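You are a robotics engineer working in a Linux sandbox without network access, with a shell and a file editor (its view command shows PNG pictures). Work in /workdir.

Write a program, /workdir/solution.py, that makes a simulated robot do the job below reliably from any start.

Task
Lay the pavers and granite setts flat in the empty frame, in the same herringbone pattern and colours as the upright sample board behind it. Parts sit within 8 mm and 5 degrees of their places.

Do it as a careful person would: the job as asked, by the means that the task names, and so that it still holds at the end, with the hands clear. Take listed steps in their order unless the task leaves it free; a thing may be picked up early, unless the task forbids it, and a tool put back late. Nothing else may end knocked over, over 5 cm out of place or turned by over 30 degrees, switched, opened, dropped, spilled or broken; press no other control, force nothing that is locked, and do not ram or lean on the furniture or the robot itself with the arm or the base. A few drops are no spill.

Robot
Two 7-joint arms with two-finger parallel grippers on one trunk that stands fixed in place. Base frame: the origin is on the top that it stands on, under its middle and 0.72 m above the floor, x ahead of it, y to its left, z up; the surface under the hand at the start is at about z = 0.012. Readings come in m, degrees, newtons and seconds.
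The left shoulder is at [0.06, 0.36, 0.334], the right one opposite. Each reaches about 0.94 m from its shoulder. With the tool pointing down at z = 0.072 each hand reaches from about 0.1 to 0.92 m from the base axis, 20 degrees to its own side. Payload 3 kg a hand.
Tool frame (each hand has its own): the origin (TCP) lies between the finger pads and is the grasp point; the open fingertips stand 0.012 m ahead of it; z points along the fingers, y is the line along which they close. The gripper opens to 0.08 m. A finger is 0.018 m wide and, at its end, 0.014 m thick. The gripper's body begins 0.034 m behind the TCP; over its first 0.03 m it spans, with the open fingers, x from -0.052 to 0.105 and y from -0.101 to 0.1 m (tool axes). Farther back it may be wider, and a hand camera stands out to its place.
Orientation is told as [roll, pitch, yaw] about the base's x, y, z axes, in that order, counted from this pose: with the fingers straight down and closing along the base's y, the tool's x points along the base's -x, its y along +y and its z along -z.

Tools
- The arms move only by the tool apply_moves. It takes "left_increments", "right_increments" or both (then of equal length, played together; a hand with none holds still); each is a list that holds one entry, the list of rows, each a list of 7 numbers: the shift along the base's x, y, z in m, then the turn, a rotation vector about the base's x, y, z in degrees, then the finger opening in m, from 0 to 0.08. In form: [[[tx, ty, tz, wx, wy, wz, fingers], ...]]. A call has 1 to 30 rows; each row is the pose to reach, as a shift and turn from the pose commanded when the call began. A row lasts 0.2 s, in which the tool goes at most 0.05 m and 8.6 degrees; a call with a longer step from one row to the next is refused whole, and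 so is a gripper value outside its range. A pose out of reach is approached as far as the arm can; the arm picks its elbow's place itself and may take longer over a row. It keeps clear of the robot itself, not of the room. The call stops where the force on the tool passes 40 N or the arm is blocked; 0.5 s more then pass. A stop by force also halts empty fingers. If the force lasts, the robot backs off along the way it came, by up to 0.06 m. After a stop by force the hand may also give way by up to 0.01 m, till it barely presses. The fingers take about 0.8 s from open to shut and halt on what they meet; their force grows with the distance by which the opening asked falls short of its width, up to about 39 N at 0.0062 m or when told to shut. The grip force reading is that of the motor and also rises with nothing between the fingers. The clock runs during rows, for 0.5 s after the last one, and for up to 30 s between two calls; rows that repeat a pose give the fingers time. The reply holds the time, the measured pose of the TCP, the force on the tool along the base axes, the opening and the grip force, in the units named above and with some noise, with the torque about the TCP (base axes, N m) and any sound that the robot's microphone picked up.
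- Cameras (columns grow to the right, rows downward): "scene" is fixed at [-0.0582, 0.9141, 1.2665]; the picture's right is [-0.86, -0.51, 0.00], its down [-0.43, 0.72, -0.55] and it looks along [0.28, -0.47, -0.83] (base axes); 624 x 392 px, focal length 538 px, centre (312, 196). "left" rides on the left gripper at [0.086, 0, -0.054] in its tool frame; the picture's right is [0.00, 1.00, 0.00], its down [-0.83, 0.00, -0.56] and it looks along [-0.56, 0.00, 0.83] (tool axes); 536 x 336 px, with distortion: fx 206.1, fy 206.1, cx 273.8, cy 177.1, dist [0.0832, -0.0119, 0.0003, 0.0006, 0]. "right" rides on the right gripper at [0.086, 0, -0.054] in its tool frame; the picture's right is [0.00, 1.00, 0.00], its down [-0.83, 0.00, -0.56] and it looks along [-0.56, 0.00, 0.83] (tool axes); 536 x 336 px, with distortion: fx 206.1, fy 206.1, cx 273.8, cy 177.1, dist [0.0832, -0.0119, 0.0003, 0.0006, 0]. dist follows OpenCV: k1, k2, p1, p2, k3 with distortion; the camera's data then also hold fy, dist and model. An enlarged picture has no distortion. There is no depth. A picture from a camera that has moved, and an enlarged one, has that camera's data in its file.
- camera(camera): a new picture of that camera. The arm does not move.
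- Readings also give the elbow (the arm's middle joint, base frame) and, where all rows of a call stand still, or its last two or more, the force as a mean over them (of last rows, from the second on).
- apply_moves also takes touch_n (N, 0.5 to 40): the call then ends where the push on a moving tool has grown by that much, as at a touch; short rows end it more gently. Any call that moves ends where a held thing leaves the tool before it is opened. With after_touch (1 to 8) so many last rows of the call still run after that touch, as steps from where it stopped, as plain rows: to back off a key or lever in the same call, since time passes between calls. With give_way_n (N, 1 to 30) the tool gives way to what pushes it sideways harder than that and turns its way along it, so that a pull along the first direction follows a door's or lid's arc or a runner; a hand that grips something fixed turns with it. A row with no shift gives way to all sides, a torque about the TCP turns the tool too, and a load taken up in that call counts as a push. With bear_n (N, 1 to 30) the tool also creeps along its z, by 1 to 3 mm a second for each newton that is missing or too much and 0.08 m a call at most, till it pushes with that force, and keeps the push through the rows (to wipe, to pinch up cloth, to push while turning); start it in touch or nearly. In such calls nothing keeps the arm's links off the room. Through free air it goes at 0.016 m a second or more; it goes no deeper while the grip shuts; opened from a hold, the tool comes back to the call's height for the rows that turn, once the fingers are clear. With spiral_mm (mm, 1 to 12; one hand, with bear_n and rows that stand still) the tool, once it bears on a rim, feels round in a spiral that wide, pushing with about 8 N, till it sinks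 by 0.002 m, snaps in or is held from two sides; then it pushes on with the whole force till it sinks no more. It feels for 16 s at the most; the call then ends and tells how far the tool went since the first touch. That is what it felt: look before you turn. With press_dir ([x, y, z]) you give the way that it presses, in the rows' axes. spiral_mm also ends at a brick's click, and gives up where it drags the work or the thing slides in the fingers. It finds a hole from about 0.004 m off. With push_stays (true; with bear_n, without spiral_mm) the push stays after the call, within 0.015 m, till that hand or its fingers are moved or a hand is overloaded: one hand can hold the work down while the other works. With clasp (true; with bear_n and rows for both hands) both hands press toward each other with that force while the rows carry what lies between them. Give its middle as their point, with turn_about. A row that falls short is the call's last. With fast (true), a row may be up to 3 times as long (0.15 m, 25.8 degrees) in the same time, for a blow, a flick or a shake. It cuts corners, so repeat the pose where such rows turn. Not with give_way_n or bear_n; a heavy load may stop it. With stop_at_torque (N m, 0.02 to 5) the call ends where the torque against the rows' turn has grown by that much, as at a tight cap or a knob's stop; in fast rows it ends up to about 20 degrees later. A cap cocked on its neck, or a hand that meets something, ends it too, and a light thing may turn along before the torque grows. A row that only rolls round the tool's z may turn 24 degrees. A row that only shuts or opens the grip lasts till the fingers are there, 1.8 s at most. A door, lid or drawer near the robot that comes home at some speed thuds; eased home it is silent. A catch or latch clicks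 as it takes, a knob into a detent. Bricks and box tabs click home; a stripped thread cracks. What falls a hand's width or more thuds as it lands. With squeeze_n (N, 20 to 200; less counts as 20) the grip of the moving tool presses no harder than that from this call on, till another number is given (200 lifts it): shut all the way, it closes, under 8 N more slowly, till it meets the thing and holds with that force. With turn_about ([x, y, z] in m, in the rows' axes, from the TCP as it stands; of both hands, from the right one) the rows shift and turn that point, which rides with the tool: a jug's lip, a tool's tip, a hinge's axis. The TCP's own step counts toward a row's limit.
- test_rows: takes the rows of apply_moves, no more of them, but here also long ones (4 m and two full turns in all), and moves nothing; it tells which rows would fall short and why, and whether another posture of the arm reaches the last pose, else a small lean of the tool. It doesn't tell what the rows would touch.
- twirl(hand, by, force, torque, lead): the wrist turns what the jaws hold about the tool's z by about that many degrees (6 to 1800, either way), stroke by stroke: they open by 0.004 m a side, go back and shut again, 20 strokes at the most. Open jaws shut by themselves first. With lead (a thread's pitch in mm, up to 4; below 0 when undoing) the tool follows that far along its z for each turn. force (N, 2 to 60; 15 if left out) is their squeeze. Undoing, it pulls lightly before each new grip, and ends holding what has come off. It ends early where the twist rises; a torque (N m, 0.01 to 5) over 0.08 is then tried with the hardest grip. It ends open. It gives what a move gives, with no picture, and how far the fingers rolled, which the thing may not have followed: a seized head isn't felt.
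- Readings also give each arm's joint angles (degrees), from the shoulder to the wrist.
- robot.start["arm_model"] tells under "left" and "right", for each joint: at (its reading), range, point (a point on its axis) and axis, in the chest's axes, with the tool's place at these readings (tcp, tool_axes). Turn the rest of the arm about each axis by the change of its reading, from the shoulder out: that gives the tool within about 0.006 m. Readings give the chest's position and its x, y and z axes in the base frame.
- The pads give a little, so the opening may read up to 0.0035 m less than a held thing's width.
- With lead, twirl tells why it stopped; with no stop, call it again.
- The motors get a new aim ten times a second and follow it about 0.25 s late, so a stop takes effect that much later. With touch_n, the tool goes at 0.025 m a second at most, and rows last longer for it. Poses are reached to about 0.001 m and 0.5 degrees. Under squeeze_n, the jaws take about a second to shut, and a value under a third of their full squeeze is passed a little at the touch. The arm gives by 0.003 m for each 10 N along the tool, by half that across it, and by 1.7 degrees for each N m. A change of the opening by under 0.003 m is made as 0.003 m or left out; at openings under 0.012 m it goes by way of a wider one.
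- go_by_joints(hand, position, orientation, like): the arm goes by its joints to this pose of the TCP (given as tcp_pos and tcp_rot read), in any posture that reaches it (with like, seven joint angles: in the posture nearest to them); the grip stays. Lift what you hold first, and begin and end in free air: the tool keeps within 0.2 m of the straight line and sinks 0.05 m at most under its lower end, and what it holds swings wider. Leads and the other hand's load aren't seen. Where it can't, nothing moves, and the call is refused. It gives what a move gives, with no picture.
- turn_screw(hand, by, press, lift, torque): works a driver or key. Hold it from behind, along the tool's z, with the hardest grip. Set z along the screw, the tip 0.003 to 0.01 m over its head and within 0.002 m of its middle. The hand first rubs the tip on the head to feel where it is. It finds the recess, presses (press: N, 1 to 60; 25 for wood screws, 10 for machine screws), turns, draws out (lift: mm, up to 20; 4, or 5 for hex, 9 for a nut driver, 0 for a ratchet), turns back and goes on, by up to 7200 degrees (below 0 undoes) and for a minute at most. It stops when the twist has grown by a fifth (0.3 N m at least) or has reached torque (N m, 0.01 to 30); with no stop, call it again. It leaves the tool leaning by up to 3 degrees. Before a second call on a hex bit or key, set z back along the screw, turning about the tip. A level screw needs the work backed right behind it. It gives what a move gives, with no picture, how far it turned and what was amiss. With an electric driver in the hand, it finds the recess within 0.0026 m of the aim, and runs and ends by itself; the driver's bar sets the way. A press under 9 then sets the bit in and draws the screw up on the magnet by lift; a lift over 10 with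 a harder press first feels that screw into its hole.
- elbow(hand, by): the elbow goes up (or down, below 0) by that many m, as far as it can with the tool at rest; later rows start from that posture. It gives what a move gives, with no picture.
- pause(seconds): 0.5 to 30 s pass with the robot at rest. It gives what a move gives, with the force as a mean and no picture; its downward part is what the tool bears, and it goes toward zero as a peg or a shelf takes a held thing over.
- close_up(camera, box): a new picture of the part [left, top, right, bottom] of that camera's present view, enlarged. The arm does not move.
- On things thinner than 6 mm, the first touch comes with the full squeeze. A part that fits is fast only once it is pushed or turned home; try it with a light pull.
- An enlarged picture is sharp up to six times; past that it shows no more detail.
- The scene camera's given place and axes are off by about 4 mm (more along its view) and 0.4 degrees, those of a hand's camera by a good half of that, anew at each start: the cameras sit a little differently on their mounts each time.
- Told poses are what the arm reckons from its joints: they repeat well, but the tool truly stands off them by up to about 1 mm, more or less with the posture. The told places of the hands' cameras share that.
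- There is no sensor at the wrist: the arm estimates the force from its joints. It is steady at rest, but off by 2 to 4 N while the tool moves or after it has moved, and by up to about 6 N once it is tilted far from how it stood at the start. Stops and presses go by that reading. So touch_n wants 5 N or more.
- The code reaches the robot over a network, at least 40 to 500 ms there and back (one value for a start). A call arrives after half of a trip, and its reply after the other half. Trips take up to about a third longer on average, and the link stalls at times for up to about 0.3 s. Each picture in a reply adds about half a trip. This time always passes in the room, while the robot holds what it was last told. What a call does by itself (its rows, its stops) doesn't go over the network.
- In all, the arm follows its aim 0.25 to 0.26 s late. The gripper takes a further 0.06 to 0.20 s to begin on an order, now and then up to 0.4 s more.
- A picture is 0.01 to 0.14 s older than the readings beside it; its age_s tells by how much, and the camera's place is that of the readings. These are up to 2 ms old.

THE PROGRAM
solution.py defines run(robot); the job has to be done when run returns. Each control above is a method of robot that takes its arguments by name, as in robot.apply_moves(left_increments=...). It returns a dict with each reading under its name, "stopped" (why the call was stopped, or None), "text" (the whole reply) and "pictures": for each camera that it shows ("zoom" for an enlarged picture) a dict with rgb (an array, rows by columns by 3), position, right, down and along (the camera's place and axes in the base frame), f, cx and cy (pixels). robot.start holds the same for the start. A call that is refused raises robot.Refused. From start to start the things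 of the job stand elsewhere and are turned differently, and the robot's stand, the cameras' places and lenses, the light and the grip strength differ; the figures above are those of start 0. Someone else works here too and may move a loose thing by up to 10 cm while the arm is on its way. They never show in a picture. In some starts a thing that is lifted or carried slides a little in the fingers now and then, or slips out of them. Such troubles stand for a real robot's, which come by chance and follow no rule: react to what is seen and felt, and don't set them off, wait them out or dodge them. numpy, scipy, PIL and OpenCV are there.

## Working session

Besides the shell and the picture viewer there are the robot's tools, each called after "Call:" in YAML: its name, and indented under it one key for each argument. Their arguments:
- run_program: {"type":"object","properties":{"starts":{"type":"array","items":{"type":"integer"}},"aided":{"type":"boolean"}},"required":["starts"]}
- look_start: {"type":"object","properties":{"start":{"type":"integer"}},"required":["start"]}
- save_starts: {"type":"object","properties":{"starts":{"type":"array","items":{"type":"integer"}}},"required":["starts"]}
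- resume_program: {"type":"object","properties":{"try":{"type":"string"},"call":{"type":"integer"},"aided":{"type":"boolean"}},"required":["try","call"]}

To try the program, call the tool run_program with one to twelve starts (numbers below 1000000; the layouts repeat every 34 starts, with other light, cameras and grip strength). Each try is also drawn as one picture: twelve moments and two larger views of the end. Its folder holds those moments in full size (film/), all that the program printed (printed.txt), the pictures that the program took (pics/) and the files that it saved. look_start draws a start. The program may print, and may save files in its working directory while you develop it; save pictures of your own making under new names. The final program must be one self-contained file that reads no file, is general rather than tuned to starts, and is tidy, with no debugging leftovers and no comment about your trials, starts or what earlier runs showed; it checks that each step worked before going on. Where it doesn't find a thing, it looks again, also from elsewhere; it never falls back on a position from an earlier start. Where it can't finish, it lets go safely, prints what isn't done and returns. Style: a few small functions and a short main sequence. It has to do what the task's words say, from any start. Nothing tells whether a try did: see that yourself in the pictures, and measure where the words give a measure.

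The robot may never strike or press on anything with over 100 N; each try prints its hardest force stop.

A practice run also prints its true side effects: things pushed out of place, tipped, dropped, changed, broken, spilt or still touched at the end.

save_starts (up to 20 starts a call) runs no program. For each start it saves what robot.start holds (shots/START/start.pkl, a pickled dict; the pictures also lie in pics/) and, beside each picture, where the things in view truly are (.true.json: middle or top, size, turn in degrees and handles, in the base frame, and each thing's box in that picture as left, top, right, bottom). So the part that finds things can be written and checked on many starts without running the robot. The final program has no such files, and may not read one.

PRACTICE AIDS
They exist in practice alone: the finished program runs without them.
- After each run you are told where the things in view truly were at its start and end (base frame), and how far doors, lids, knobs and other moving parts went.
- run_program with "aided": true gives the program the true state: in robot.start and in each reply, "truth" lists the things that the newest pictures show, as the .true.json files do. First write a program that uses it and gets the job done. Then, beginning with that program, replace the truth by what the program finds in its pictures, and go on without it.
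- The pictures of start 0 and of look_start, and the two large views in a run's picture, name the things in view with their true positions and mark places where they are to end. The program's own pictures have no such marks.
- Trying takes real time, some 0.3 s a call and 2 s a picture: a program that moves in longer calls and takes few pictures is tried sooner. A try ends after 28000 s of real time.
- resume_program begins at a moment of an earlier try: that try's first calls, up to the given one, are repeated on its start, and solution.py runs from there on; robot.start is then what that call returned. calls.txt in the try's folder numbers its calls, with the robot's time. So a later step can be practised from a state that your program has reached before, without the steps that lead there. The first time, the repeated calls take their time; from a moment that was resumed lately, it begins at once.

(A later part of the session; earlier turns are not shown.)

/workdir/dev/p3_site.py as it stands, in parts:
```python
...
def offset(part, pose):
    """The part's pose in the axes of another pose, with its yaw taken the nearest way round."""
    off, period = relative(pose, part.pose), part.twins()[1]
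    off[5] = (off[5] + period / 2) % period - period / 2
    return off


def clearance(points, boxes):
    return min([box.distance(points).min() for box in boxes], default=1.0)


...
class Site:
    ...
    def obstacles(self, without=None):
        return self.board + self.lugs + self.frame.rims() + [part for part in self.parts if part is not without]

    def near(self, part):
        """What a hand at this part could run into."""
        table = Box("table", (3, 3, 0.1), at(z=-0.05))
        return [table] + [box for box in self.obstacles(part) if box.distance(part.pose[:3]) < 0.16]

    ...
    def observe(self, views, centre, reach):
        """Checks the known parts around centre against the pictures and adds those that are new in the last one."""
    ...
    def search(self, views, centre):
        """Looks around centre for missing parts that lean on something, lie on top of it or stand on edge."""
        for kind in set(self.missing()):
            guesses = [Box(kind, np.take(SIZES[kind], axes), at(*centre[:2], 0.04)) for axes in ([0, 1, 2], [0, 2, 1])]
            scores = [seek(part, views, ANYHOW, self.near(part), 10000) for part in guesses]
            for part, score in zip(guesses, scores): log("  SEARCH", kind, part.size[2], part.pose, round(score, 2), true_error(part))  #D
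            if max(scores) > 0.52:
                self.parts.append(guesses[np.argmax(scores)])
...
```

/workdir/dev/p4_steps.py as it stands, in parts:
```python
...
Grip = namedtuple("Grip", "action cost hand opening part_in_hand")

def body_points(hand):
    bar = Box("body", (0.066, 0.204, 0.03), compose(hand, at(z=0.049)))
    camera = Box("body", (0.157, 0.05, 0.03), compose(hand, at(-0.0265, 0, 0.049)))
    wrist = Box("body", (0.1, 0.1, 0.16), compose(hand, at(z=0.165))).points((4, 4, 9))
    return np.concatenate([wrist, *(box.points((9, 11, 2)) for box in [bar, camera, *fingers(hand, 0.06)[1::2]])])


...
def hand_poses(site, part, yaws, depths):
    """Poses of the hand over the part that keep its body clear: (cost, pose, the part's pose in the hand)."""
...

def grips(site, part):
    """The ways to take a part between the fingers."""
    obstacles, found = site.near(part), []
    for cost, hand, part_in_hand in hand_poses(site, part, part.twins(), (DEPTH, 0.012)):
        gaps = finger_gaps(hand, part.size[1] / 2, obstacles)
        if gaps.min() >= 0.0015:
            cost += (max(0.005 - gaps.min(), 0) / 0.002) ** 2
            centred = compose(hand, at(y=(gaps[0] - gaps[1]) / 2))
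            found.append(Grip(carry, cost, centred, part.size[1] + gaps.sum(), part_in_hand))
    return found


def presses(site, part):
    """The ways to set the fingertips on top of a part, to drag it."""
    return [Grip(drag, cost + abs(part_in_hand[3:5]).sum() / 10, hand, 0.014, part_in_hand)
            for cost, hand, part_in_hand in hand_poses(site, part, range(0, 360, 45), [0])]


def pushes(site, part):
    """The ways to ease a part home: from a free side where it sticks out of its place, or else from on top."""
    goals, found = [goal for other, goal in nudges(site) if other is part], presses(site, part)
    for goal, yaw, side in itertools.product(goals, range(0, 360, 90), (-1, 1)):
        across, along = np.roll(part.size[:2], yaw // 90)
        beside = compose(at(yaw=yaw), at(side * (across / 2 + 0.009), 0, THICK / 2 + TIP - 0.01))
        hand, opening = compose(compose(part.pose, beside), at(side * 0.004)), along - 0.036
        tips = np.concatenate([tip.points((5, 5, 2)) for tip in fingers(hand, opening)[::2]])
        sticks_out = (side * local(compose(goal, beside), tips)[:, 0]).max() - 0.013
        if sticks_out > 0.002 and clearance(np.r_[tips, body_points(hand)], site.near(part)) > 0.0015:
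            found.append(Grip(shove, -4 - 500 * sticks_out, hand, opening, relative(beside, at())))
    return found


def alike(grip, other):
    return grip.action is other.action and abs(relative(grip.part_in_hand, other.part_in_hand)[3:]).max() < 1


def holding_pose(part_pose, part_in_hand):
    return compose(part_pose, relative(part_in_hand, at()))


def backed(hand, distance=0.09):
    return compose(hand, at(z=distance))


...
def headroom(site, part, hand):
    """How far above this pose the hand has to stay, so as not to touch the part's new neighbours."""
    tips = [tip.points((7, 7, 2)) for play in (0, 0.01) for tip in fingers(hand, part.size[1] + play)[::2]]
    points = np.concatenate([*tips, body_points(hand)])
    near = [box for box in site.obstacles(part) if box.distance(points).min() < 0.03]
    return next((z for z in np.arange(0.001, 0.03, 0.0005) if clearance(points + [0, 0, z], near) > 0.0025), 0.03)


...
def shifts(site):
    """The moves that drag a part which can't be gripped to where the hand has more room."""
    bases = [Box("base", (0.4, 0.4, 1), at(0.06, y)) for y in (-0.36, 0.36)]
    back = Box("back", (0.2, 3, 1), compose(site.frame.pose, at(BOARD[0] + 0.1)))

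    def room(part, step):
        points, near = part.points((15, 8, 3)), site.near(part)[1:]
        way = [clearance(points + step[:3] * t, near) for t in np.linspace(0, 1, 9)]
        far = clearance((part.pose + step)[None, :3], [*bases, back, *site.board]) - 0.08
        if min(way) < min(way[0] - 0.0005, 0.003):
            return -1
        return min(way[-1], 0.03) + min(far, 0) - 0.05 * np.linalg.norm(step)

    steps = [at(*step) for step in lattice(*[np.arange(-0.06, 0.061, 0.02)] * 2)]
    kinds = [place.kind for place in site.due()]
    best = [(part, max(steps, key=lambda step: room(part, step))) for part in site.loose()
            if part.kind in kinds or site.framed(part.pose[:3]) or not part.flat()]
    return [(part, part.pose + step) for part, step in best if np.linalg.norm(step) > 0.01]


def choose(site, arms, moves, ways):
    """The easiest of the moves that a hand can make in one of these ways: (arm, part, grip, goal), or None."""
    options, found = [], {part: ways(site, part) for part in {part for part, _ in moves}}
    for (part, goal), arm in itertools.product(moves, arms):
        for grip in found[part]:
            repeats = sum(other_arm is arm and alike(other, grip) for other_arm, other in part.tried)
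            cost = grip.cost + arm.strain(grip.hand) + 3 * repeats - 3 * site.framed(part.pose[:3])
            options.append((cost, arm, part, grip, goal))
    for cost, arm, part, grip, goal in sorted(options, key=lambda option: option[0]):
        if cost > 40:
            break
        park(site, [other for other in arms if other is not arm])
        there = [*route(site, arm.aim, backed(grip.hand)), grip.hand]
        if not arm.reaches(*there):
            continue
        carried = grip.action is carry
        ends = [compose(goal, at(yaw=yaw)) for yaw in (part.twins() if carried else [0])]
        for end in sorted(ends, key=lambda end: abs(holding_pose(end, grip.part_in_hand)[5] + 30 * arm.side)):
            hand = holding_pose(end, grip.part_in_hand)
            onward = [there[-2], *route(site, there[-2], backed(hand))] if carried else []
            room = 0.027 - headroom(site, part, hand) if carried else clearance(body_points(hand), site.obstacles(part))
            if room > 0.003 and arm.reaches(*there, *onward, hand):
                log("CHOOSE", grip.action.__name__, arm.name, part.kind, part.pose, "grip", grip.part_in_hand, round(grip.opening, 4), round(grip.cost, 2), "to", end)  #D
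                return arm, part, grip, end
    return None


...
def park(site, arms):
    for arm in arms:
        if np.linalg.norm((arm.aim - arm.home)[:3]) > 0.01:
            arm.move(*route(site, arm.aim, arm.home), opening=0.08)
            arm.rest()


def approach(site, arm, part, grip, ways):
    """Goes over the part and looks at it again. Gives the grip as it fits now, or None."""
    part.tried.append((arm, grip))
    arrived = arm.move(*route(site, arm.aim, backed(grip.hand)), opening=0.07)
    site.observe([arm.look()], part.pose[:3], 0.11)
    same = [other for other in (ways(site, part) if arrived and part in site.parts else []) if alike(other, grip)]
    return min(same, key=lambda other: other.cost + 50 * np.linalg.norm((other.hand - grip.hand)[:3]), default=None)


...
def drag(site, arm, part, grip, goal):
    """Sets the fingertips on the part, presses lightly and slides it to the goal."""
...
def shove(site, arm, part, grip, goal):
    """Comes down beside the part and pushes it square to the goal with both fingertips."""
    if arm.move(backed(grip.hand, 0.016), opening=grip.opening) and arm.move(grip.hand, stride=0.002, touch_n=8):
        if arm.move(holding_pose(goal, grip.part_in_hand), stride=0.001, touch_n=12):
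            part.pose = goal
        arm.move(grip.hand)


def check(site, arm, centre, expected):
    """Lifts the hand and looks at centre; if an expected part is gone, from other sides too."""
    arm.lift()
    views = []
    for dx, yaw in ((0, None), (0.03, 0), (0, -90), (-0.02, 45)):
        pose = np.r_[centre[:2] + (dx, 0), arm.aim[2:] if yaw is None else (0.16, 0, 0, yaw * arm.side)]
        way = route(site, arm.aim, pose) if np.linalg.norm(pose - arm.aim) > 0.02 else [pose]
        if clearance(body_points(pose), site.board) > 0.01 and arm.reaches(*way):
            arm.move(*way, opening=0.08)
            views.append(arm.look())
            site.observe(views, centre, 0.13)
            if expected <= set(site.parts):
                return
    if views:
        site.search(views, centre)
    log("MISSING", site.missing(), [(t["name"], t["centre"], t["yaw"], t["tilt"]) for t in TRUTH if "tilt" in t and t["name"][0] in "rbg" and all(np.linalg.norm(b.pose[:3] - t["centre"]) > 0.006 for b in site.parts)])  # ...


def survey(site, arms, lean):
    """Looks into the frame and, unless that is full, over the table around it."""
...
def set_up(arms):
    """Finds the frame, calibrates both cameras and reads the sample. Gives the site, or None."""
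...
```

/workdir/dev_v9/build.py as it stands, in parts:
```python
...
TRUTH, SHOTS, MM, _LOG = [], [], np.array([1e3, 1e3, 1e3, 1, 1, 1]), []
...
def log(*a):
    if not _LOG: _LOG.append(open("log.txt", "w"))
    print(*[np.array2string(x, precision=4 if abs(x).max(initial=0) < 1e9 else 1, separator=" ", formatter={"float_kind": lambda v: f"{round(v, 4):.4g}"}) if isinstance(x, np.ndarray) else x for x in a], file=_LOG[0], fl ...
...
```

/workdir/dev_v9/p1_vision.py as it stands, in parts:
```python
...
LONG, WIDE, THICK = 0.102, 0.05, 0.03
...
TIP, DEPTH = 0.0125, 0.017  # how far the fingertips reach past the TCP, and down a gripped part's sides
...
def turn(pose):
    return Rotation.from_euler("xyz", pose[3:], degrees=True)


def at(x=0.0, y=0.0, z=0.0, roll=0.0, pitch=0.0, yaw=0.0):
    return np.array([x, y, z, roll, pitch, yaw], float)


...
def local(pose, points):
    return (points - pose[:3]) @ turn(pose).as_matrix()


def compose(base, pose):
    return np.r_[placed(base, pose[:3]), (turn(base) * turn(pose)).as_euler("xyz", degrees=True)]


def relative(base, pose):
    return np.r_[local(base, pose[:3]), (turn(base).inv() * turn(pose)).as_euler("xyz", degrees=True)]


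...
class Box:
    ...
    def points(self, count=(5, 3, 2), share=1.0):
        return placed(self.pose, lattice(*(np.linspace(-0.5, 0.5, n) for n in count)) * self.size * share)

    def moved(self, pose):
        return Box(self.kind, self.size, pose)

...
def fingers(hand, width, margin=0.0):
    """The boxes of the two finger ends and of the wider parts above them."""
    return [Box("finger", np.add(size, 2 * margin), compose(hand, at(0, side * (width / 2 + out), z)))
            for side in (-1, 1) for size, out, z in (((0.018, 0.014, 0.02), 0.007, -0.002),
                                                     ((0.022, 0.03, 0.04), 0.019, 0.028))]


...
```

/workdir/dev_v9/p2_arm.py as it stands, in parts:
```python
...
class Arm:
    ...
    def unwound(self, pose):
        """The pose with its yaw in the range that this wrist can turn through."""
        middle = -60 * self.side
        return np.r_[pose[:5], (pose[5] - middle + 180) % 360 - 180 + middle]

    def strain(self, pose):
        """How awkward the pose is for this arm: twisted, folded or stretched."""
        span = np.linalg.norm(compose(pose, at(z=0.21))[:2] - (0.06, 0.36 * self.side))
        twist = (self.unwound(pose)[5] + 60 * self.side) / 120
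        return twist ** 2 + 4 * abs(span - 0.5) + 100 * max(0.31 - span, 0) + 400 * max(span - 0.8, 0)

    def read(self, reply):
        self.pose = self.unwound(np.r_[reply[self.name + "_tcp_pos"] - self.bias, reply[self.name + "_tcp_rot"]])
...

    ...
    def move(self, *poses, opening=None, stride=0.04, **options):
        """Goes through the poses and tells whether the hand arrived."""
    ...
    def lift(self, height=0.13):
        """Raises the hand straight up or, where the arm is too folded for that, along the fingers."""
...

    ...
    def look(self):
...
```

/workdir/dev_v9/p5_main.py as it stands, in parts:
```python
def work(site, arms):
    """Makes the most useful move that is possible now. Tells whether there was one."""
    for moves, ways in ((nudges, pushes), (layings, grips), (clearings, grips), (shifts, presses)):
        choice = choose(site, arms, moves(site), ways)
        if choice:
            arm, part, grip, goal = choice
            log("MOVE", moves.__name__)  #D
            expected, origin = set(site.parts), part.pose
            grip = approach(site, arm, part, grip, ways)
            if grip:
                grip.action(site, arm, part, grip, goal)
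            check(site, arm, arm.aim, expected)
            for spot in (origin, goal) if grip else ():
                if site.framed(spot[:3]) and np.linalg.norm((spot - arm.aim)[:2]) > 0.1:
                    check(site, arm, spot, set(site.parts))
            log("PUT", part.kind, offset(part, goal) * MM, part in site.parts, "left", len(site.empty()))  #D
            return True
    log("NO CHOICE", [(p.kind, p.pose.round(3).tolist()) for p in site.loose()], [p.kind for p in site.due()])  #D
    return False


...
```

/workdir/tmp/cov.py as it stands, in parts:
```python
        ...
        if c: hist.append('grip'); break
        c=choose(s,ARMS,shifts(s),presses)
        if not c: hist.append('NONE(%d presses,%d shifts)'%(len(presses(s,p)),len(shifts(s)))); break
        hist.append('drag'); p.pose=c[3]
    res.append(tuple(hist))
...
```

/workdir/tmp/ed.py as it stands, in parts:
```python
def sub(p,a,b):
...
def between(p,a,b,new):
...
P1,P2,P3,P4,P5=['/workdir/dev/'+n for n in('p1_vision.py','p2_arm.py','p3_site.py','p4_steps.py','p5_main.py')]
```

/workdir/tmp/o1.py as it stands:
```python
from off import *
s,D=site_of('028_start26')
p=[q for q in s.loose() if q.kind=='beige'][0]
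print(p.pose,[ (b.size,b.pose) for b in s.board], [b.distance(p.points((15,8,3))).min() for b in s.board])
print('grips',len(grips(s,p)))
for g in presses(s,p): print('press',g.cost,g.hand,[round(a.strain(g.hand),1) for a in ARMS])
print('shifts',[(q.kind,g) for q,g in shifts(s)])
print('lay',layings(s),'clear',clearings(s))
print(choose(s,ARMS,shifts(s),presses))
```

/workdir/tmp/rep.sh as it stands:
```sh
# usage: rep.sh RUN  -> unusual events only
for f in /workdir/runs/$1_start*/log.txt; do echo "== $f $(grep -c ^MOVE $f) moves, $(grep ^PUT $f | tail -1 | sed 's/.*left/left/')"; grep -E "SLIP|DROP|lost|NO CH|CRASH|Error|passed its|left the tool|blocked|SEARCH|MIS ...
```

```bash
cd /workdir && cp -r dev dev_v9; bash tmp/rep.sh 030 170 14; grep -h -A8 "^CHOOSE drag left beige \[0.6" runs/030_start128/log.txt | grep -E "CHOOSE|to \[" | cut -c1-210; grep -h "passed its" runs/030_start*/log.txt | cut -c1-200
```

```text
== /workdir/runs/030_start128/log.txt 21 moves, left 0
  lost beige [0.5726 -0.1982 0.015 0 0 13.97] 0.38 
MISSING [] []
MOVE shifts
  left to [0.5908 0.3557 0.044 -0.2 -15.2 -84.81] 0.014 w 0.0139 [-0.5, 2.6, -1.8] STOP 3   passed its limit at 40 N (the readings 489.5
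MOVE shifts
MOVE shifts
== /workdir/runs/030_start54/log.txt 17 moves, left 0
== /workdir/runs/030_start55/log.txt 18 moves, left 0
  left to [0.2514 -0.1702 0.0915 0 0 2.909] 0 w 0.0398 [0.5, -0.8, 0.7] STOP 3  the held thing left the tool; the commanded pose is now the  620.3
SLIPPED [0.2513 -0.1696 0.0915 0.2 -0.1 2.9] 0.0398
MISSING [] []
== /workdir/runs/030_start58/log.txt 19 moves, left 0
  left to [0.5677 0.4063 0.0915 0 0 6.761] 0 w 0.0302 [0.8, 1.2, 1.0] STOP 3  the held thing left the tool; the commanded pose is now the  406.9
SLIPPED [0.567 0.4067 0.0917 0 0 6.8] 0.0302
MISSING [] []
MOVE nudges
== /workdir/runs/030_start61/log.txt 18 moves, left 0
  right to [0.194 0.1477 0.0915 0 0 94.44] 0 w 0.0318 [-3.3, -2.5, -0.2] STOP 3  the held thing left the tool; the commanded pose is now the 484.1
SLIPPED [0.1944 0.1473 0.091 0.3 -0.1 94.8] 0.0318
MISSING [] []
== /workdir/runs/030_start62/log.txt 17 moves, left 0
== /workdir/runs/030_start64/log.txt 19 moves, left 0
  right to [0.5711 -0.4019 0.0915 0 0 25.96] 0 w 0.0058 [1.2, -1.5, -0.1] STOP 3  the held thing left the tool; the commanded pose is now the 153.9
SLIPPED [0.5705 -0.4015 0.0917 -0.1 -0.1 26] 0.0058
MISSING [] []
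  right to [0.4145 -0.3063 0.0915 0 0 -1.859] 0 w 0.0099 [-0.3, -0.2, 0.6] STOP 3  the held thing left the tool; the commanded pose is now the 410.7
SLIPPED [0.4139 -0.3064 0.0913 -0.1 0.1 -2.1] 0.0099
MISSING [] []
== /workdir/runs/030_start65/log.txt 18 moves, left 0
  lost red [0.3828 0.3158 0.0153 0 -0.1 -3.876] 0.21 
MISSING [] []
CHOOSE drag left beige [0.6514 0.284 0.015 0 0 5.13] grip [0.0045 -0 -0.0297 15 0 90] 0.014 4.92 to [0.5914 0.344 0.015 0 0 5.13]
  left to [0.6483 0.3192 0.1294 0 -15 -84.87] 0.07 err [-0.1589 0.2408 0.0667 -0.2 -0.2 0.0705] w 0.07 [-0.1, 0.4, -1.4]  483.5
  left to [0.65 0.2984 0.0502 -0 -15 -84.86] 0.014 err [-0.3814 -0.212 0.5726 -0.2 -0.2 0.0618] w 0.0139 [-0.6, 0.5, -2.7]  485.7
  left to [0.6503 0.2948 0.0367 -0 -15 -84.86] 0.014 err [0.2941 1.297 7.296 -0.2 -0.2 0.0618] w 0.0139 [-0.5, 1.6, -2.3] STOP 11 (left hand): the force on the tool changed by as much as was asked; the  488.4
  left to [0.5908 0.3557 0.044 -0.2 -15.2 -84.81] 0.014 err [59.93 -59.31 0 0 0 0.1087] w 0.0139 [-0.5, 2.6, -1.8] STOP 3 (left hand): the force on the tool passed its limit at 40 N (the readings 489.5
  left to [0.6507 0.2964 0.13 -0.2 -15.2 -84.7] 0.014 err [-0.5 0.1 -0.1 0 0 -0.1] w 0.0139 [0.3, 1.4, -3.7]  490.8
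CHOOSE drag left beige [0.6509 0.2842 0.015 0 0 5.208] grip [-0.0071 -0 -0.0272 27 0 90] 0.014 5.63 to [0.5909 0.3442 0.015 0 0 5.208]
  left to [0.6466 0.3308 0.1227 -0 -27 -84.79] 0.07 err [-0.4804 -0.1936 -0.2906 0.2 0 -0.1084] w 0.07 [-0.1, 1.9, -1.3]  497.4
  left to [0.6505 0.2942 0.0496 0 -27 -84.26] 0.014 err [-0.3222 -0.4602 0.1719 0.2 0 -0.1417] w 0.0145 [0.2, 0.6, -2.2]  499.6
  left to [0.6512 0.2879 0.0372 0 -27 -84.26] 0.014 err [0.1419 3.664 7.846 0.2 0 -0.1417] w 0.0145 [-0.5, 1.3, -1.9] STOP 9 (left hand): the force on the tool changed by as much as was asked; the c 502.0
  left to [0.5907 0.3511 0.045 0.2 -27 -84.93] 0.014 err [-0.704 0.3433 0.1 0 0 0.0333] w 0.0145 [0.4, 0.8, -1.0]  506.5
  left to [0.5906 0.3512 0.13 0.2 -27 -84.93] 0.014 err [-1.163 -0.3254 0 0.1 0 0.0266] w 0.0145 [0.0, 2.1, -2.6]  507.9
  left to [0.5908 0.3557 0.044 -0.2 -15.2 -84.81] 0.014 err [59.93 -59.31 0 0 0 0.1087] w 0.0139 [-0.5, 2.6, -1.8] STOP 3 (left hand): the force on the tool passed its limit at 40 N (the readings 489.
```

```bash
cd /workdir && cat dev/t_drag2.py; cat > dev/t_drag3.py <<'E'


def drag_a(site, arm, part, grip, goal):
    drag(site, arm, part, grip, goal)


def drag_b(site, arm, part, grip, goal):
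    step = (arm.unwound(holding_pose(goal, grip.part_in_hand)) - arm.unwound(grip.hand)) * (1, 1, 0, 0, 0, 1)
    step[5] = (step[5] + 180) % 360 - 180
    if arm.move(backed(grip.hand, 0.008), opening=grip.opening):
        if not arm.move(backed(grip.hand, -0.006), stride=0.001, touch_n=6):
            top, stride = arm.aim, max(np.linalg.norm(step[:2]) / 14, 0.001)
            press = [top - at(z=depth) for depth in (0.0004, 0.0008, 0.0012, 0.0016, 0.002, 0.002)]
            arm.move(*press, press[-1] + step, top + step, stride=stride, touch_n=20)
            part.pose = part.pose + (arm.pose - top) * (1, 1, 0, 0, 0, 1)


def run(robot):
    arms = [Arm(robot, "right"), Arm(robot, "left")]
    site = set_up(arms)
    survey(site, arms, 0)
    arm = arms[1]
    park(site, arms[:1])
    part = max((p for p in site.parts if p.kind != "grey" and p.pose[0] < 0.6), key=lambda p: min(clearance(p.points(), site.obstacles(p)), 0.06) + 0.01 * (p.pose[1] > 0.3) + (p.pose[1] > 0.25))
    home = part.pose.copy()
    for n in range(24):
        way = min((at(0.04 * np.cos(a), 0.04 * np.sin(a)) for a in np.random.uniform(0, 6.28, 12)), key=lambda s: -min(clearance(part.moved(part.pose + s).points(), site.obstacles(part)), 0.025) + 0.1 * np.linalg.norm((part.pose + s - home)[:2]))
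        tilt = (0, -15, -27)[n // 2 % 3]
        grip = min((g for g in presses(site, part) if abs(abs(relative(g.part_in_hand, at())[3:5]).max() - abs(tilt)) < 1), key=lambda g: g.cost + arm.strain(g.hand))
        goal = part.pose + way
        arm.move(backed(grip.hand), opening=0.07)
        log("TEST", "ab"[n % 2], tilt)
        (drag_a, drag_b)[n % 2](site, arm, part, grip, goal)
        arm.lift()
        arm.move(arm.aim, opening=0.08)
        site.observe([arm.look()], part.pose[:3], 0.11)
        if part not in site.parts:
            part = min(site.parts, key=lambda p: np.linalg.norm((p.pose - part.pose)[:3]))
        log("RESULT", offset(part, goal) * MM)
    park(site, arms)
E
python3 dev/build.py dev/t_drag3.py
```

```text
def run(robot):
    arms = [Arm(robot, "right"), Arm(robot, "left")]
    for a in arms:
        a.move(np.r_[a.aim[:2] - [0.03, 0], 0.37, 0, 0, 0])
    for a in arms: a.rest()
    R = arms[0]
    def tr():
        R.look(); return [(t["centre"], t["yaw"], t["tilt"]) for t in TRUTH if "tilt" in t and np.linalg.norm(np.array(t["centre"][:2]) - R.pose[:2]) < 0.045]
    def stroke(x, y, hy, depth, stride, d, opts):
        R.move(at(x, y, 0.0485, yaw=hy)); R.move(at(x, y, 0.0365, yaw=hy), stride=0.001, touch_n=6)
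        a = R.aim.copy()
        path = R.path([a - at(z=depth), a - at(z=depth) + d], stride, 7)
        path = [a - at(z=depth / 2)] + path
        r = robot.apply_moves(**R.rows(path + path[-1:]), **opts); R.read(r)
        log("SLIDE", len(path), (R.pose - a) * MM, r["right_contact_force"], (r["stopped"] or "")[:100])
        R.aim = R.pose if r["stopped"] else path[-1]
        R.move(R.aim + at(z=0.005), stride=0.003); R.move(R.aim + at(z=0.07))
        t = tr(); log("TRUTH after", t); return t[0][0][:2]
    for x, y, d in ((0.386, -0.217, at(y=0.02)), (0.257, 0.014, at(x=0.02))):
      R.move(at(x, y, 0.15), opening=0.014)
      x, y = stroke(x, y, 0, 0.002, 0.002, d * 1.2, {})
      for hy, depth, stride, opts in ((0, 0.002, 0.001, dict(touch_n=20)), (0, 0.002, 0.002, dict(touch_n=20)), (0, 0.003, 0.002, dict(touch_n=25)), (0, 0.0015, 0.002, dict(touch_n=20)),
                         (90, 0.002, 0.001, dict(touch_n=20)), (90, 0.002, 0.002, dict(touch_n=20)), (90, 0.003, 0.002, {}), (90, 0.002, 0.004, {})):
        log("TEST", hy, depth, stride, opts)
        R.move(at(x, y, 0.12, yaw=hy), opening=0.014)
        x, y = stroke(x, y, hy, depth, stride, d, opts)
        x, y = stroke(x, y, hy, depth, stride, -d * 0.5, opts)
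974 lines
```

Call:
run_program:
  starts: [26,128]
  aided: true

```text
start 26: the program ran to its end; ended at 458 s after 224 calls; force stops 5, the hardest at 55 N; side effects: none; picture: runs/031_start26/film.png
truly, at the start (base frame, m): granite sett middle [0.258, 0.09, 0.015], turned -94.0 degrees; beige paver middle [0.58, -0.406, 0.015], turned 11.0 degrees; beige paver middle [0.571, -0.212, 0.015], turned 23.0 degrees; granite sett middle [0.254, 0.001, 0.015], turned -106.0 degrees; red paver middle [0.381, 0.434, 0.015], turned 11.0 degrees; red paver middle [0.504, 0.518, 0.015], turned 101.0 degrees; red paver middle [0.394, 0.322, 0.015], turned 5.0 degrees; red paver middle [0.422, -0.194, 0.015], turned 1.0 degrees; granite sett middle [0.18, 0.139, 0.015], turned -70.0 degrees; beige paver middle [0.294, 0.54, 0.015], turned -176.0 degrees; beige paver middle [0.651, 0.283, 0.015], turned 5.0 degrees; beige paver middle [0.577, -0.316, 0.015], turned -4.0 degrees; granite sett middle [0.177, 0.027, 0.015], turned -175.0 degrees; granite sett middle [0.143, 0.219, 0.015], turned 14.0 degrees; red paver middle [0.399, -0.432, 0.015], turned 162.0 degrees; red paver middle [0.413, -0.319, 0.015], turned -10.0 degrees
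truly, at the end (base frame, m): granite sett middle [0.258, 0.09, 0.015], turned -94.0 degrees; beige paver middle [0.58, -0.406, 0.015], turned 11.0 degrees; beige paver middle [0.571, -0.212, 0.015], turned 23.0 degrees; granite sett middle [0.254, 0.001, 0.015], turned -106.0 degrees; red paver middle [0.293, 0.504, 0.015], turned 15.0 degrees; red paver middle [0.504, 0.518, 0.015], turned 101.0 degrees; red paver middle [0.394, 0.322, 0.015], turned 5.0 degrees; red paver middle [0.422, -0.194, 0.015], turned 1.0 degrees; granite sett middle [0.18, 0.139, 0.015], turned -70.0 degrees; beige paver middle [0.229, 0.585, 0.015], turned -177.0 degrees; beige paver middle [0.651, 0.283, 0.015], turned 5.0 degrees; beige paver middle [0.577, -0.316, 0.015], turned -4.0 degrees; granite sett middle [0.177, 0.027, 0.015], turned -175.0 degrees; granite sett middle [0.143, 0.219, 0.015], turned 14.0 degrees; red paver middle [0.399, -0.432, 0.015], turned 162.0 degrees; red paver middle [0.413, -0.319, 0.015], turned -10.0 degrees

start 128: the program ran to its end; ended at 448 s after 227 calls; force stops 4, the hardest at 52 N; side effects: none; picture: runs/031_start128/film.png
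truly, at the start (base frame, m): granite sett middle [0.258, 0.09, 0.015], turned -94.0 degrees; beige paver middle [0.58, -0.406, 0.015], turned 11.0 degrees; beige paver middle [0.571, -0.212, 0.015], turned 23.0 degrees; granite sett middle [0.254, 0.001, 0.015], turned -106.0 degrees; red paver middle [0.381, 0.434, 0.015], turned 11.0 degrees; red paver middle [0.504, 0.518, 0.015], turned 101.0 degrees; red paver middle [0.394, 0.322, 0.015], turned 5.0 degrees; red paver middle [0.422, -0.194, 0.015], turned 1.0 degrees; granite sett middle [0.18, 0.139, 0.015], turned -70.0 degrees; beige paver middle [0.294, 0.54, 0.015], turned -176.0 degrees; beige paver middle [0.651, 0.283, 0.015], turned 5.0 degrees; beige paver middle [0.577, -0.316, 0.015], turned -4.0 degrees; granite sett middle [0.177, 0.027, 0.015], turned -175.0 degrees; granite sett middle [0.143, 0.219, 0.015], turned 14.0 degrees; red paver middle [0.399, -0.432, 0.015], turned 162.0 degrees; red paver middle [0.413, -0.319, 0.015], turned -10.0 degrees
truly, at the end (base frame, m): granite sett middle [0.258, 0.09, 0.015], turned -94.0 degrees; beige paver middle [0.58, -0.406, 0.015], turned 11.0 degrees; beige paver middle [0.571, -0.212, 0.015], turned 23.0 degrees; granite sett middle [0.254, 0.001, 0.015], turned -106.0 degrees; red paver middle [0.345, 0.438, 0.015], turned 13.0 degrees; red paver middle [0.504, 0.518, 0.015], turned 101.0 degrees; red paver middle [0.394, 0.322, 0.015], turned 5.0 degrees; red paver middle [0.422, -0.194, 0.015], turned 1.0 degrees; granite sett middle [0.18, 0.139, 0.015], turned -70.0 degrees; beige paver middle [0.29, 0.51, 0.015], turned -176.0 degrees; beige paver middle [0.651, 0.283, 0.015], turned 5.0 degrees; beige paver middle [0.577, -0.316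, 0.015], turned -4.0 degrees; granite sett middle [0.177, 0.027, 0.015], turned -175.0 degrees; granite sett middle [0.143, 0.219, 0.015], turned 14.0 degrees; red paver middle [0.399, -0.432, 0.015], turned 162.0 degrees; red paver middle [0.413, -0.319, 0.015], turned -10.0 degrees
```

```bash
cd /workdir && cat > tmp/dg.py <<'E'
import glob,re,sys
for f in sorted(glob.glob(f'/workdir/runs/{sys.argv[1]}_start*/log.txt')):
    print(f); cur=None
    for l in open(f):
        if l.startswith('TEST'): cur=[l.strip()]
        elif cur and 'STOP' in l:
            m=re.search(r'STOP (\d+).*?: (.*)',l); z=re.search(r'to \[\S+ \S+ (\S+).*err \[\S+ \S+ (\S+)',l)
            cur.append(f"S{m[1]}:{'40N' if 'limit' in l else 'touch'} z={float(z[1])*1e3+float(z[2]):.1f}")
        elif cur and l.startswith('RESULT'): print(*cur,l.strip()[:50],sep=' | '); cur=None
E
python3 tmp/dg.py 031
```

```text
/workdir/runs/031_start128/log.txt
TEST a 0 | S11:touch z=42.3 | RESULT [-0.3199 0.3514 0 0 0 0.5027]
TEST b 0 | S11:touch z=42.4 | RESULT [-1.026 -3.095 0 0 0 0.3778]
TEST a -15 | S9:touch z=44.2 | S4:touch z=44.2 | RESULT [11.47 -36.44 0 0 0 -0.1926]
TEST b -15 | S9:40N z=44.4 | S3:40N z=44.5 | RESULT [22.18 -33.84 0 0 0 -0.1042]
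TEST a -27 | S8:touch z=44.9 | RESULT [10.47 -16.4 0 0 0 -3.599]
TEST b -27 | S9:touch z=45.2 | S18:touch z=45.0 | RESULT [-8.151 30.94 0 0 0 -0.2457]
TEST a 0 | S10:touch z=42.5 | RESULT [0.3154 1.34 0 0 0 0.4214]
TEST b 0 | S10:touch z=42.2 | RESULT [-0.027 -0.6304 0 0 0 0.0042]
TEST a -15 | S10:touch z=44.5 | RESULT [-8.643 7.061 0 0 0 -1.173]
TEST b -15 | S10:touch z=44.2 | S6:touch z=44.2 | RESULT [30.25 -26.14 0 0 0 -0.1001]
TEST a -27 | S9:touch z=45.0 | RESULT [30.12 -5.913 0 0 0 0.1962]
TEST b -27 | S8:touch z=44.9 | RESULT [17.06 -16.86 0 0 0 -0.602]
TEST a 0 | S10:touch z=42.3 | RESULT [90.31 -68.18 0 0 0 12.69]
TEST b 0 | S11:touch z=42.4 | RESULT [1.757 -1.993 0 0 0 -0.1311]
TEST a -15 | S9:touch z=44.3 | RESULT [-1.732 21.71 0 0 0 -0.329]
TEST b -15 | S8:touch z=44.0 | RESULT [7.431 1.153 0 0 0 0.4959]
TEST a -27 | S9:touch z=44.9 | RESULT [29.95 3.128 0 0 0 -0.0166]
TEST b -27 | S9:touch z=44.9 | RESULT [-22.88 -0.7534 0 0 0 0.9893]
TEST a 0 | S12:touch z=42.3 | RESULT [0.3774 -1.795 0 0 0 0.0195]
TEST b 0 | S11:touch z=42.3 | RESULT [-1.46 0.2977 0 0 0 -0.4509]
TEST a -15 | S10:touch z=44.0 | S6:touch z=44.0 | S1:40N z=44.1 | RESULT [36.86 8.889 0 0 0 0.1394]
TEST b -15 | S10:touch z=44.2 | S4:40N z=44.2 | RESULT [37.41 11.49 0 0 0 0.2377]
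TEST a -27 | S9:touch z=44.9 | RESULT [-24.32 9.23 0 0 0 0.2158]
TEST b -27 | S9:touch z=45.0 | RESULT [32.36 -2.914 0 0 0 0.3318]
/workdir/runs/031_start26/log.txt
TEST a 0 | RESULT [119.9 -115 0 0 0 8.081]
TEST b 0 | S11:touch z=42.1 | RESULT [0.7663 0.713 0 0 0 -0.3161]
TEST a -15 | S10:touch z=44.2 | S3:touch z=44.2 | S1:40N z=44.2 | RESULT [20.54 -33.66 0 0 0 0.3316]
TEST b -15 | S9:touch z=44.2 | S10:40N z=44.2 | RESULT [22.56 -32.87 0 0 0 -0.0579]
TEST a -27 | S7:40N z=45.0 | S8:touch z=45.0 | RESULT [24.48 -25.48 0 0 0 -0.6667]
TEST b -27 | S8:touch z=45.1 | RESULT [13.42 -16.54 0 0 0 -2.764]
TEST a 0 | S13:touch z=42.7 | RESULT [0.0326 0.3584 0 0 0 1.058]
TEST b 0 | S11:touch z=42.4 | RESULT [-0.6154 -2.53 0 0 0 -1.32]
TEST a -15 | S10:touch z=44.2 | RESULT [16.32 -19.73 0 0 0 5.44]
TEST b -15 | S9:touch z=44.2 | RESULT [27.04 20.67 0 0 0 0.944]
TEST a -27 | S9:touch z=45.2 | S10:touch z=45.1 | RESULT [-27.46 26.24 0 0 0 -0.4726]
TEST b -27 | S8:touch z=45.1 | S16:40N z=45.3 | RESULT [-27.74 25.62 0 0 0 -0.1135]
TEST a 0 | S10:touch z=42.3 | RESULT [-2.313 0.9028 0 0 0 -0.3141]
TEST b 0 | S12:touch z=42.2 | RESULT [0.4376 -0.2762 0 0 0 -0.1383]
TEST a -15 | S9:touch z=44.2 | RESULT [1.207 0.2656 0 0 0 -0.0659]
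TEST b -15 | S10:touch z=44.0 | RESULT [1.864 2.37 0 0 0 2.5]
TEST a -27 | S9:touch z=45.0 | RESULT [-23.63 -21.96 0 0 0 -0.0446]
TEST b -27 | S9:touch z=45.1 | RESULT [4.896 2.42 0 0 0 -0.0084]
TEST a 0 | S11:touch z=42.4 | RESULT [-1.56 -2.429 0 0 0 0.0158]
TEST b 0 | S11:touch z=42.3 | RESULT [2.699 -0.0953 0 0 0 -0.0044]
TEST a -15 | S10:touch z=44.2 | RESULT [-11.48 -1.196 0 0 0 -0.3934]
TEST b -15 | S9:touch z=44.1 | S1:40N z=44.3 | RESULT [3.288 0.9442 0 0 0 0.1877]
TEST a -27 | S8:touch z=45.0 | RESULT [-21.4 20.69 0 0 0 0.0233]
TEST b -27 | S8:touch z=45.0 | S12:touch z=45.1 | RESULT [38.29 -4.804 0 0 0 0.2528]
```

```bash
cd /workdir; cat > tmp/e4.py <<'E'
from ed import *
sub(P4,'''def grips(site, part):''','''def grips(site, part, goal):''')
sub(P4,'''    """The ways to set the fingertips on top of a part, to drag it."""
    return [Grip(drag, cost + abs(part_in_hand[3:5]).sum() / 10, hand, 0.014, part_in_hand)
''','''    """The ways to set the fingertips on top of a part, to drag it. Tilted ones tend to skid."""
    return [Grip(drag, cost + abs(part_in_hand[3:5]).sum() / 3, hand, 0.014, part_in_hand)
''')
between(P4,'def pushes(site, part):','def alike(','''def pushes(site, part, goal):
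    """The ways to ease a part home: from a free side where it sticks out of its place, or else from on top."""
    found = presses(site, part)
    for yaw, side in itertools.product(range(0, 360, 90), (-1, 1)):
        across, along = np.roll(part.size[:2], yaw // 90)
        beside = compose(at(yaw=yaw), at(side * (across / 2 + 0.009), 0, THICK / 2 + TIP - 0.01))
        hand, opening = compose(compose(part.pose, beside), at(side * 0.004)), along - 0.036
        tips = tip_points(hand, opening)
        sticks_out = (side * local(compose(goal, beside), tips)[:, 0]).max() - 0.013
        if sticks_out > 0.002 and clearance(np.r_[tips, body_points(hand)], site.near(part)) > 0.0015:
            found.append(Grip(shove, -4 - 500 * sticks_out, hand, opening, relative(beside, at())))
    return found


def rakes(site, part, goal):
    """The ways to move a part aside: from on top, or with the back of a finger behind it."""
    found = presses(site, part)
    for cost, hand, part_in_hand in hand_poses(site, part, range(0, 360, 90), [0.012]):
        ahead = local(hand, goal[:3])[1]
        behind = at(y=np.sign(ahead) * (local(hand, part.points())[:, 1].max() + 0.025))
        hand = compose(hand, -behind)
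        if abs(ahead) > 0.015 and clearance(np.r_[tip_points(hand, 0.014), body_points(hand)], site.near(part)) > 0.003:
            found.append(Grip(rake, cost + 1.5, hand, 0.014, part_in_hand + behind))
    return found


''')
sub(P4,'''def body_points(hand):''','''def tip_points(hand, opening):
    return np.concatenate([tip.points((7, 7, 2)) for tip in fingers(hand, opening)[::2]])


def body_points(hand):''')
sub(P4,'''    tips = [tip.points((7, 7, 2)) for play in (0, 0.01) for tip in fingers(hand, part.size[1] + play)[::2]]
    points = np.concatenate([*tips, body_points(hand)])
''','''    points = np.r_[tip_points(hand, part.size[1]), tip_points(hand, part.size[1] + 0.01), body_points(hand)]
''')
sub(P4,'''{part: ways(site, part) for part in {part for part, _ in moves}}''','''{part: ways(site, part, goal) for part, goal in dict(moves).items()}''')
sub(P4,'''def approach(site, arm, part, grip, ways):''','''def approach(site, arm, part, grip, goal, ways):''')
sub(P4,'''    same = [other for other in (ways(site, part) if arrived and part in site.parts else []) if alike(other, grip)]
''','''    same = [other for other in (ways(site, part, goal) if arrived and part in site.parts else []) if alike(other, grip)]
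''')
sub(P4,'''def check(site, arm, centre, expected):''','''def rake(site, arm, part, grip, goal):
    """Pushes the part toward the goal, as far as that lies straight ahead of the finger."""
    line = turn(grip.hand).apply([0, 1, 0])
    shove(site, arm, part, grip, part.pose + at(*line * (line @ (goal - part.pose)[:3])))


def check(site, arm, centre, expected):''')
sub(P4,'''and pushes it square to the goal with both fingertips."""''','''and pushes it square to the goal."""''')
sub(P4,'''The moves that drag a part which''','''The moves that slide a part which''')
sub(P5,'''(shifts, presses)''','''(shifts, rakes)''')
sub(P5,'''approach(site, arm, part, grip, ways)''','''approach(site, arm, part, grip, goal, ways)''')
E
cd tmp && python3 e4.py && cd .. && python3 dev/build.py && cd tmp && sed -i 's/grips(s,p)/grips(s,p,None)/; s/shifts(s),presses/shifts(s),rakes/' o1.py && sed -i 's/shifts(s),presses/shifts(s),rakes/' cov.py && python3 - <<'E'
s=open('cov.py').read()
s=s.replace("hist.append('drag'); p.pose=c[3]","""g=c[2]; hist.append(g.action.__name__+('T' if abs(g.part_in_hand[3:5]).max()>1 else ''))
        if g.action is rake: line=turn(g.hand).apply([0,1,0]); p.pose=p.pose+at(*line*(line@(c[3]-p.pose)[:3]))
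        else: p.pose=c[3]""")
open('cov.py','w').write(s)
E
python3 o1.py | tail -2 | cut -c1-500; export OMP_NUM_THREADS=1 OPENBLAS_NUM_THREADS=1; (timeout 500 python3 cov.py 0 side 160 > c_side.txt &  (timeout 250 python3 cov.py 0 front 50 > c_front.txt; timeout 250 python3 cov.py 0 rim 60 > c_rim.txt); wait); tail -n 40 c_side.txt c_front.txt c_rim.txt
```

```text
1007 lines
lay [(<solution.Box object at 0x7f7ed167b770>, array([ 0.4753, -0.0517,  0.027 ,  0.    ,  0.    , -0.0025]))] clear []
(<off.FakeArm object at 0x7f7ede7cc410>, <solution.Box object at 0x7f7ed167b770>, Grip(action=<function rake at 0x7f7ed12411c0>, cost=np.float64(4.9216), hand=array([  0.7252,   0.3031,   0.0305,   0.    , -15.    , -84.6495]), opening=0.014, part_in_hand=array([ 0.0076, -0.076 , -0.0181, 15.    ,  0.    , 90.    ])), array([0.5906, 0.3441, 0.015 , 0.    , 0.    , 5.3505]))
==> c_side.txt <==
Counter({('grip',): 134, ('drag', 'grip'): 11, ('drag', 'drag', 'grip'): 5, ('rakeT', 'grip'): 4, ('dragT', 'grip'): 2, ('rakeT', 'dragT', 'drag', 'grip'): 1, ('rakeT', 'rakeT', 'dragT', 'grip'): 1, ('rakeT', 'rakeT', 'rakeT', 'grip'): 1, ('drag', 'drag', 'drag', 'grip'): 1}) 79.73147320747375

==> c_front.txt <==
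beige 0.574 -0.011 96 0.001 ['NONE(25 presses,0 shifts)']
beige 0.571 -0.045 90 0.003 ['NONE(27 presses,0 shifts)']
beige 0.572 0.081 87 0.001 ['NONE(25 presses,0 shifts)']
Counter({('grip',): 42, ('drag', 'grip'): 5, ('NONE(25 presses,0 shifts)',): 2, ('NONE(27 presses,0 shifts)',): 1}) 24.907899379730225

==> c_rim.txt <==
Counter({('grip',): 59, ('drag', 'grip'): 1}) 31.33718967437744
```

Call:
run_program:
  starts: [26,162,196]
  aided: true

```text
start 26: the program ran to its end; ended at 746 s after 487 calls; force stops 0; side effects: none; picture: runs/032_start26/film.png
truly, at the start (base frame, m): granite sett middle [0.258, 0.09, 0.015], turned -94.0 degrees; beige paver middle [0.58, -0.406, 0.015], turned 11.0 degrees; beige paver middle [0.571, -0.212, 0.015], turned 23.0 degrees; granite sett middle [0.254, 0.001, 0.015], turned -106.0 degrees; red paver middle [0.381, 0.434, 0.015], turned 11.0 degrees; red paver middle [0.504, 0.518, 0.015], turned 101.0 degrees; red paver middle [0.394, 0.322, 0.015], turned 5.0 degrees; red paver middle [0.422, -0.194, 0.015], turned 1.0 degrees; granite sett middle [0.18, 0.139, 0.015], turned -70.0 degrees; beige paver middle [0.294, 0.54, 0.015], turned -176.0 degrees; beige paver middle [0.651, 0.283, 0.015], turned 5.0 degrees; beige paver middle [0.577, -0.316, 0.015], turned -4.0 degrees; granite sett middle [0.177, 0.027, 0.015], turned -175.0 degrees; granite sett middle [0.143, 0.219, 0.015], turned 14.0 degrees; red paver middle [0.399, -0.432, 0.015], turned 162.0 degrees; red paver middle [0.413, -0.319, 0.015], turned -10.0 degrees
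truly, at the end (base frame, m): granite sett middle [0.503, -0.102, 0.027], turned -90.0 degrees; beige paver middle [0.478, 0.154, 0.027], turned 0.0 degrees; beige paver middle [0.427, 0.207, 0.027], turned 0.0 degrees; granite sett middle [0.453, -0.107, 0.027], turned -89.0 degrees; red paver middle [0.35, 0.181, 0.027], turned -90.0 degrees; red paver middle [0.504, 0.026, 0.027], turned 90.0 degrees; red paver middle [0.402, 0.129, 0.027], turned -90.0 degrees; red paver middle [0.347, -0.026, 0.027], turned 91.0 degrees; granite sett middle [0.503, 0.205, 0.027], turned 180.0 degrees; beige paver middle [0.426, 0.0, 0.027], turned -180.0 degrees; beige paver middle [0.477, -0.051, 0.027], turned 0.0 degrees; beige paver middle [0.376, 0.051, 0.027], turned 0.0 degrees; granite sett middle [0.351, 0.103, 0.027], turned 180.0 degrees; granite sett middle [0.35, -0.103, 0.027], turned -91.0 degrees; red paver middle [0.4, -0.079, 0.027], turned -90.0 degrees; red paver middle [0.453, 0.077, 0.027], turned 89.0 degrees
All parts are laid.

start 162: the program ran to its end; ended at 837 s after 515 calls; force stops 0; side effects: none; picture: runs/032_start162/film.png
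truly, at the start (base frame, m): granite sett middle [0.258, 0.09, 0.015], turned -94.0 degrees; beige paver middle [0.58, -0.407, 0.015], turned 11.0 degrees; beige paver middle [0.571, -0.212, 0.015], turned 23.0 degrees; granite sett middle [0.254, 0.001, 0.015], turned -106.0 degrees; red paver middle [0.381, 0.434, 0.015], turned 11.0 degrees; red paver middle [0.504, 0.518, 0.015], turned 101.0 degrees; red paver middle [0.394, 0.322, 0.015], turned 5.0 degrees; red paver middle [0.422, -0.194, 0.015], turned 1.0 degrees; granite sett middle [0.18, 0.139, 0.015], turned -70.0 degrees; beige paver middle [0.294, 0.54, 0.015], turned -176.0 degrees; beige paver middle [0.651, 0.283, 0.015], turned 5.0 degrees; beige paver middle [0.577, -0.316, 0.015], turned -4.0 degrees; granite sett middle [0.177, 0.027, 0.015], turned -176.0 degrees; granite sett middle [0.143, 0.219, 0.015], turned 14.0 degrees; red paver middle [0.399, -0.432, 0.015], turned 162.0 degrees; red paver middle [0.413, -0.319, 0.015], turned -10.0 degrees
truly, at the end (base frame, m): granite sett middle [0.501, -0.104, 0.027], turned -90.0 degrees; beige paver middle [0.478, 0.155, 0.027], turned 0.0 degrees; beige paver middle [0.427, 0.206, 0.027], turned 0.0 degrees; granite sett middle [0.451, -0.104, 0.027], turned -89.0 degrees; red paver middle [0.349, 0.18, 0.027], turned -89.0 degrees; red paver middle [0.503, 0.024, 0.027], turned 91.0 degrees; red paver middle [0.401, 0.129, 0.027], turned -91.0 degrees; red paver middle [0.349, -0.024, 0.027], turned 90.0 degrees; granite sett middle [0.503, 0.206, 0.027], turned -180.0 degrees; beige paver middle [0.426, 0.0, 0.027], turned 180.0 degrees; beige paver middle [0.477, -0.052, 0.027], turned 0.0 degrees; beige paver middle [0.375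, 0.052, 0.027], turned -1.0 degrees; granite sett middle [0.348, 0.104, 0.027], turned -180.0 degrees; granite sett middle [0.347, -0.104, 0.027], turned -92.0 degrees; red paver middle [0.4, -0.077, 0.027], turned -90.0 degrees; red paver middle [0.452, 0.078, 0.027], turned 90.0 degrees
All parts are laid.

start 196: the program ran to its end; ended at 893 s after 473 calls; force stops 0; side effects: none; picture: runs/032_start196/film.png
truly, at the start (base frame, m): granite sett middle [0.258, 0.09, 0.015], turned -94.0 degrees; beige paver middle [0.58, -0.406, 0.015], turned 11.0 degrees; beige paver middle [0.571, -0.212, 0.015], turned 23.0 degrees; granite sett middle [0.254, 0.001, 0.015], turned -106.0 degrees; red paver middle [0.381, 0.434, 0.015], turned 11.0 degrees; red paver middle [0.504, 0.518, 0.015], turned 101.0 degrees; red paver middle [0.394, 0.322, 0.015], turned 5.0 degrees; red paver middle [0.422, -0.194, 0.015], turned 1.0 degrees; granite sett middle [0.18, 0.139, 0.015], turned -70.0 degrees; beige paver middle [0.294, 0.54, 0.015], turned -176.0 degrees; beige paver middle [0.651, 0.283, 0.015], turned 5.0 degrees; beige paver middle [0.577, -0.316, 0.015], turned -4.0 degrees; granite sett middle [0.177, 0.027, 0.015], turned -175.0 degrees; granite sett middle [0.143, 0.219, 0.015], turned 14.0 degrees; red paver middle [0.399, -0.432, 0.015], turned 162.0 degrees; red paver middle [0.413, -0.319, 0.015], turned -10.0 degrees
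truly, at the end (base frame, m): granite sett middle [0.504, -0.103, 0.027], turned -90.0 degrees; beige paver middle [0.478, 0.153, 0.027], turned 0.0 degrees; beige paver middle [0.426, 0.206, 0.027], turned 0.0 degrees; granite sett middle [0.452, -0.104, 0.027], turned -90.0 degrees; red paver middle [0.401, 0.129, 0.027], turned -90.0 degrees; red paver middle [0.35, 0.179, 0.027], turned 89.0 degrees; red paver middle [0.453, 0.076, 0.027], turned -90.0 degrees; red paver middle [0.349, -0.026, 0.027], turned 90.0 degrees; granite sett middle [0.503, 0.205, 0.027], turned 180.0 degrees; beige paver middle [0.427, 0.0, 0.027], turned 180.0 degrees; beige paver middle [0.477, -0.052, 0.027], turned 0.0 degrees; beige paver middle [0.375, 0.051, 0.027], turned 0.0 degrees; granite sett middle [0.35, 0.101, 0.027], turned -180.0 degrees; granite sett middle [0.349, -0.103, 0.027], turned -91.0 degrees; red paver middle [0.401, -0.076, 0.027], turned -90.0 degrees; red paver middle [0.504, 0.026, 0.027], turned 90.0 degrees
All parts are laid.
```

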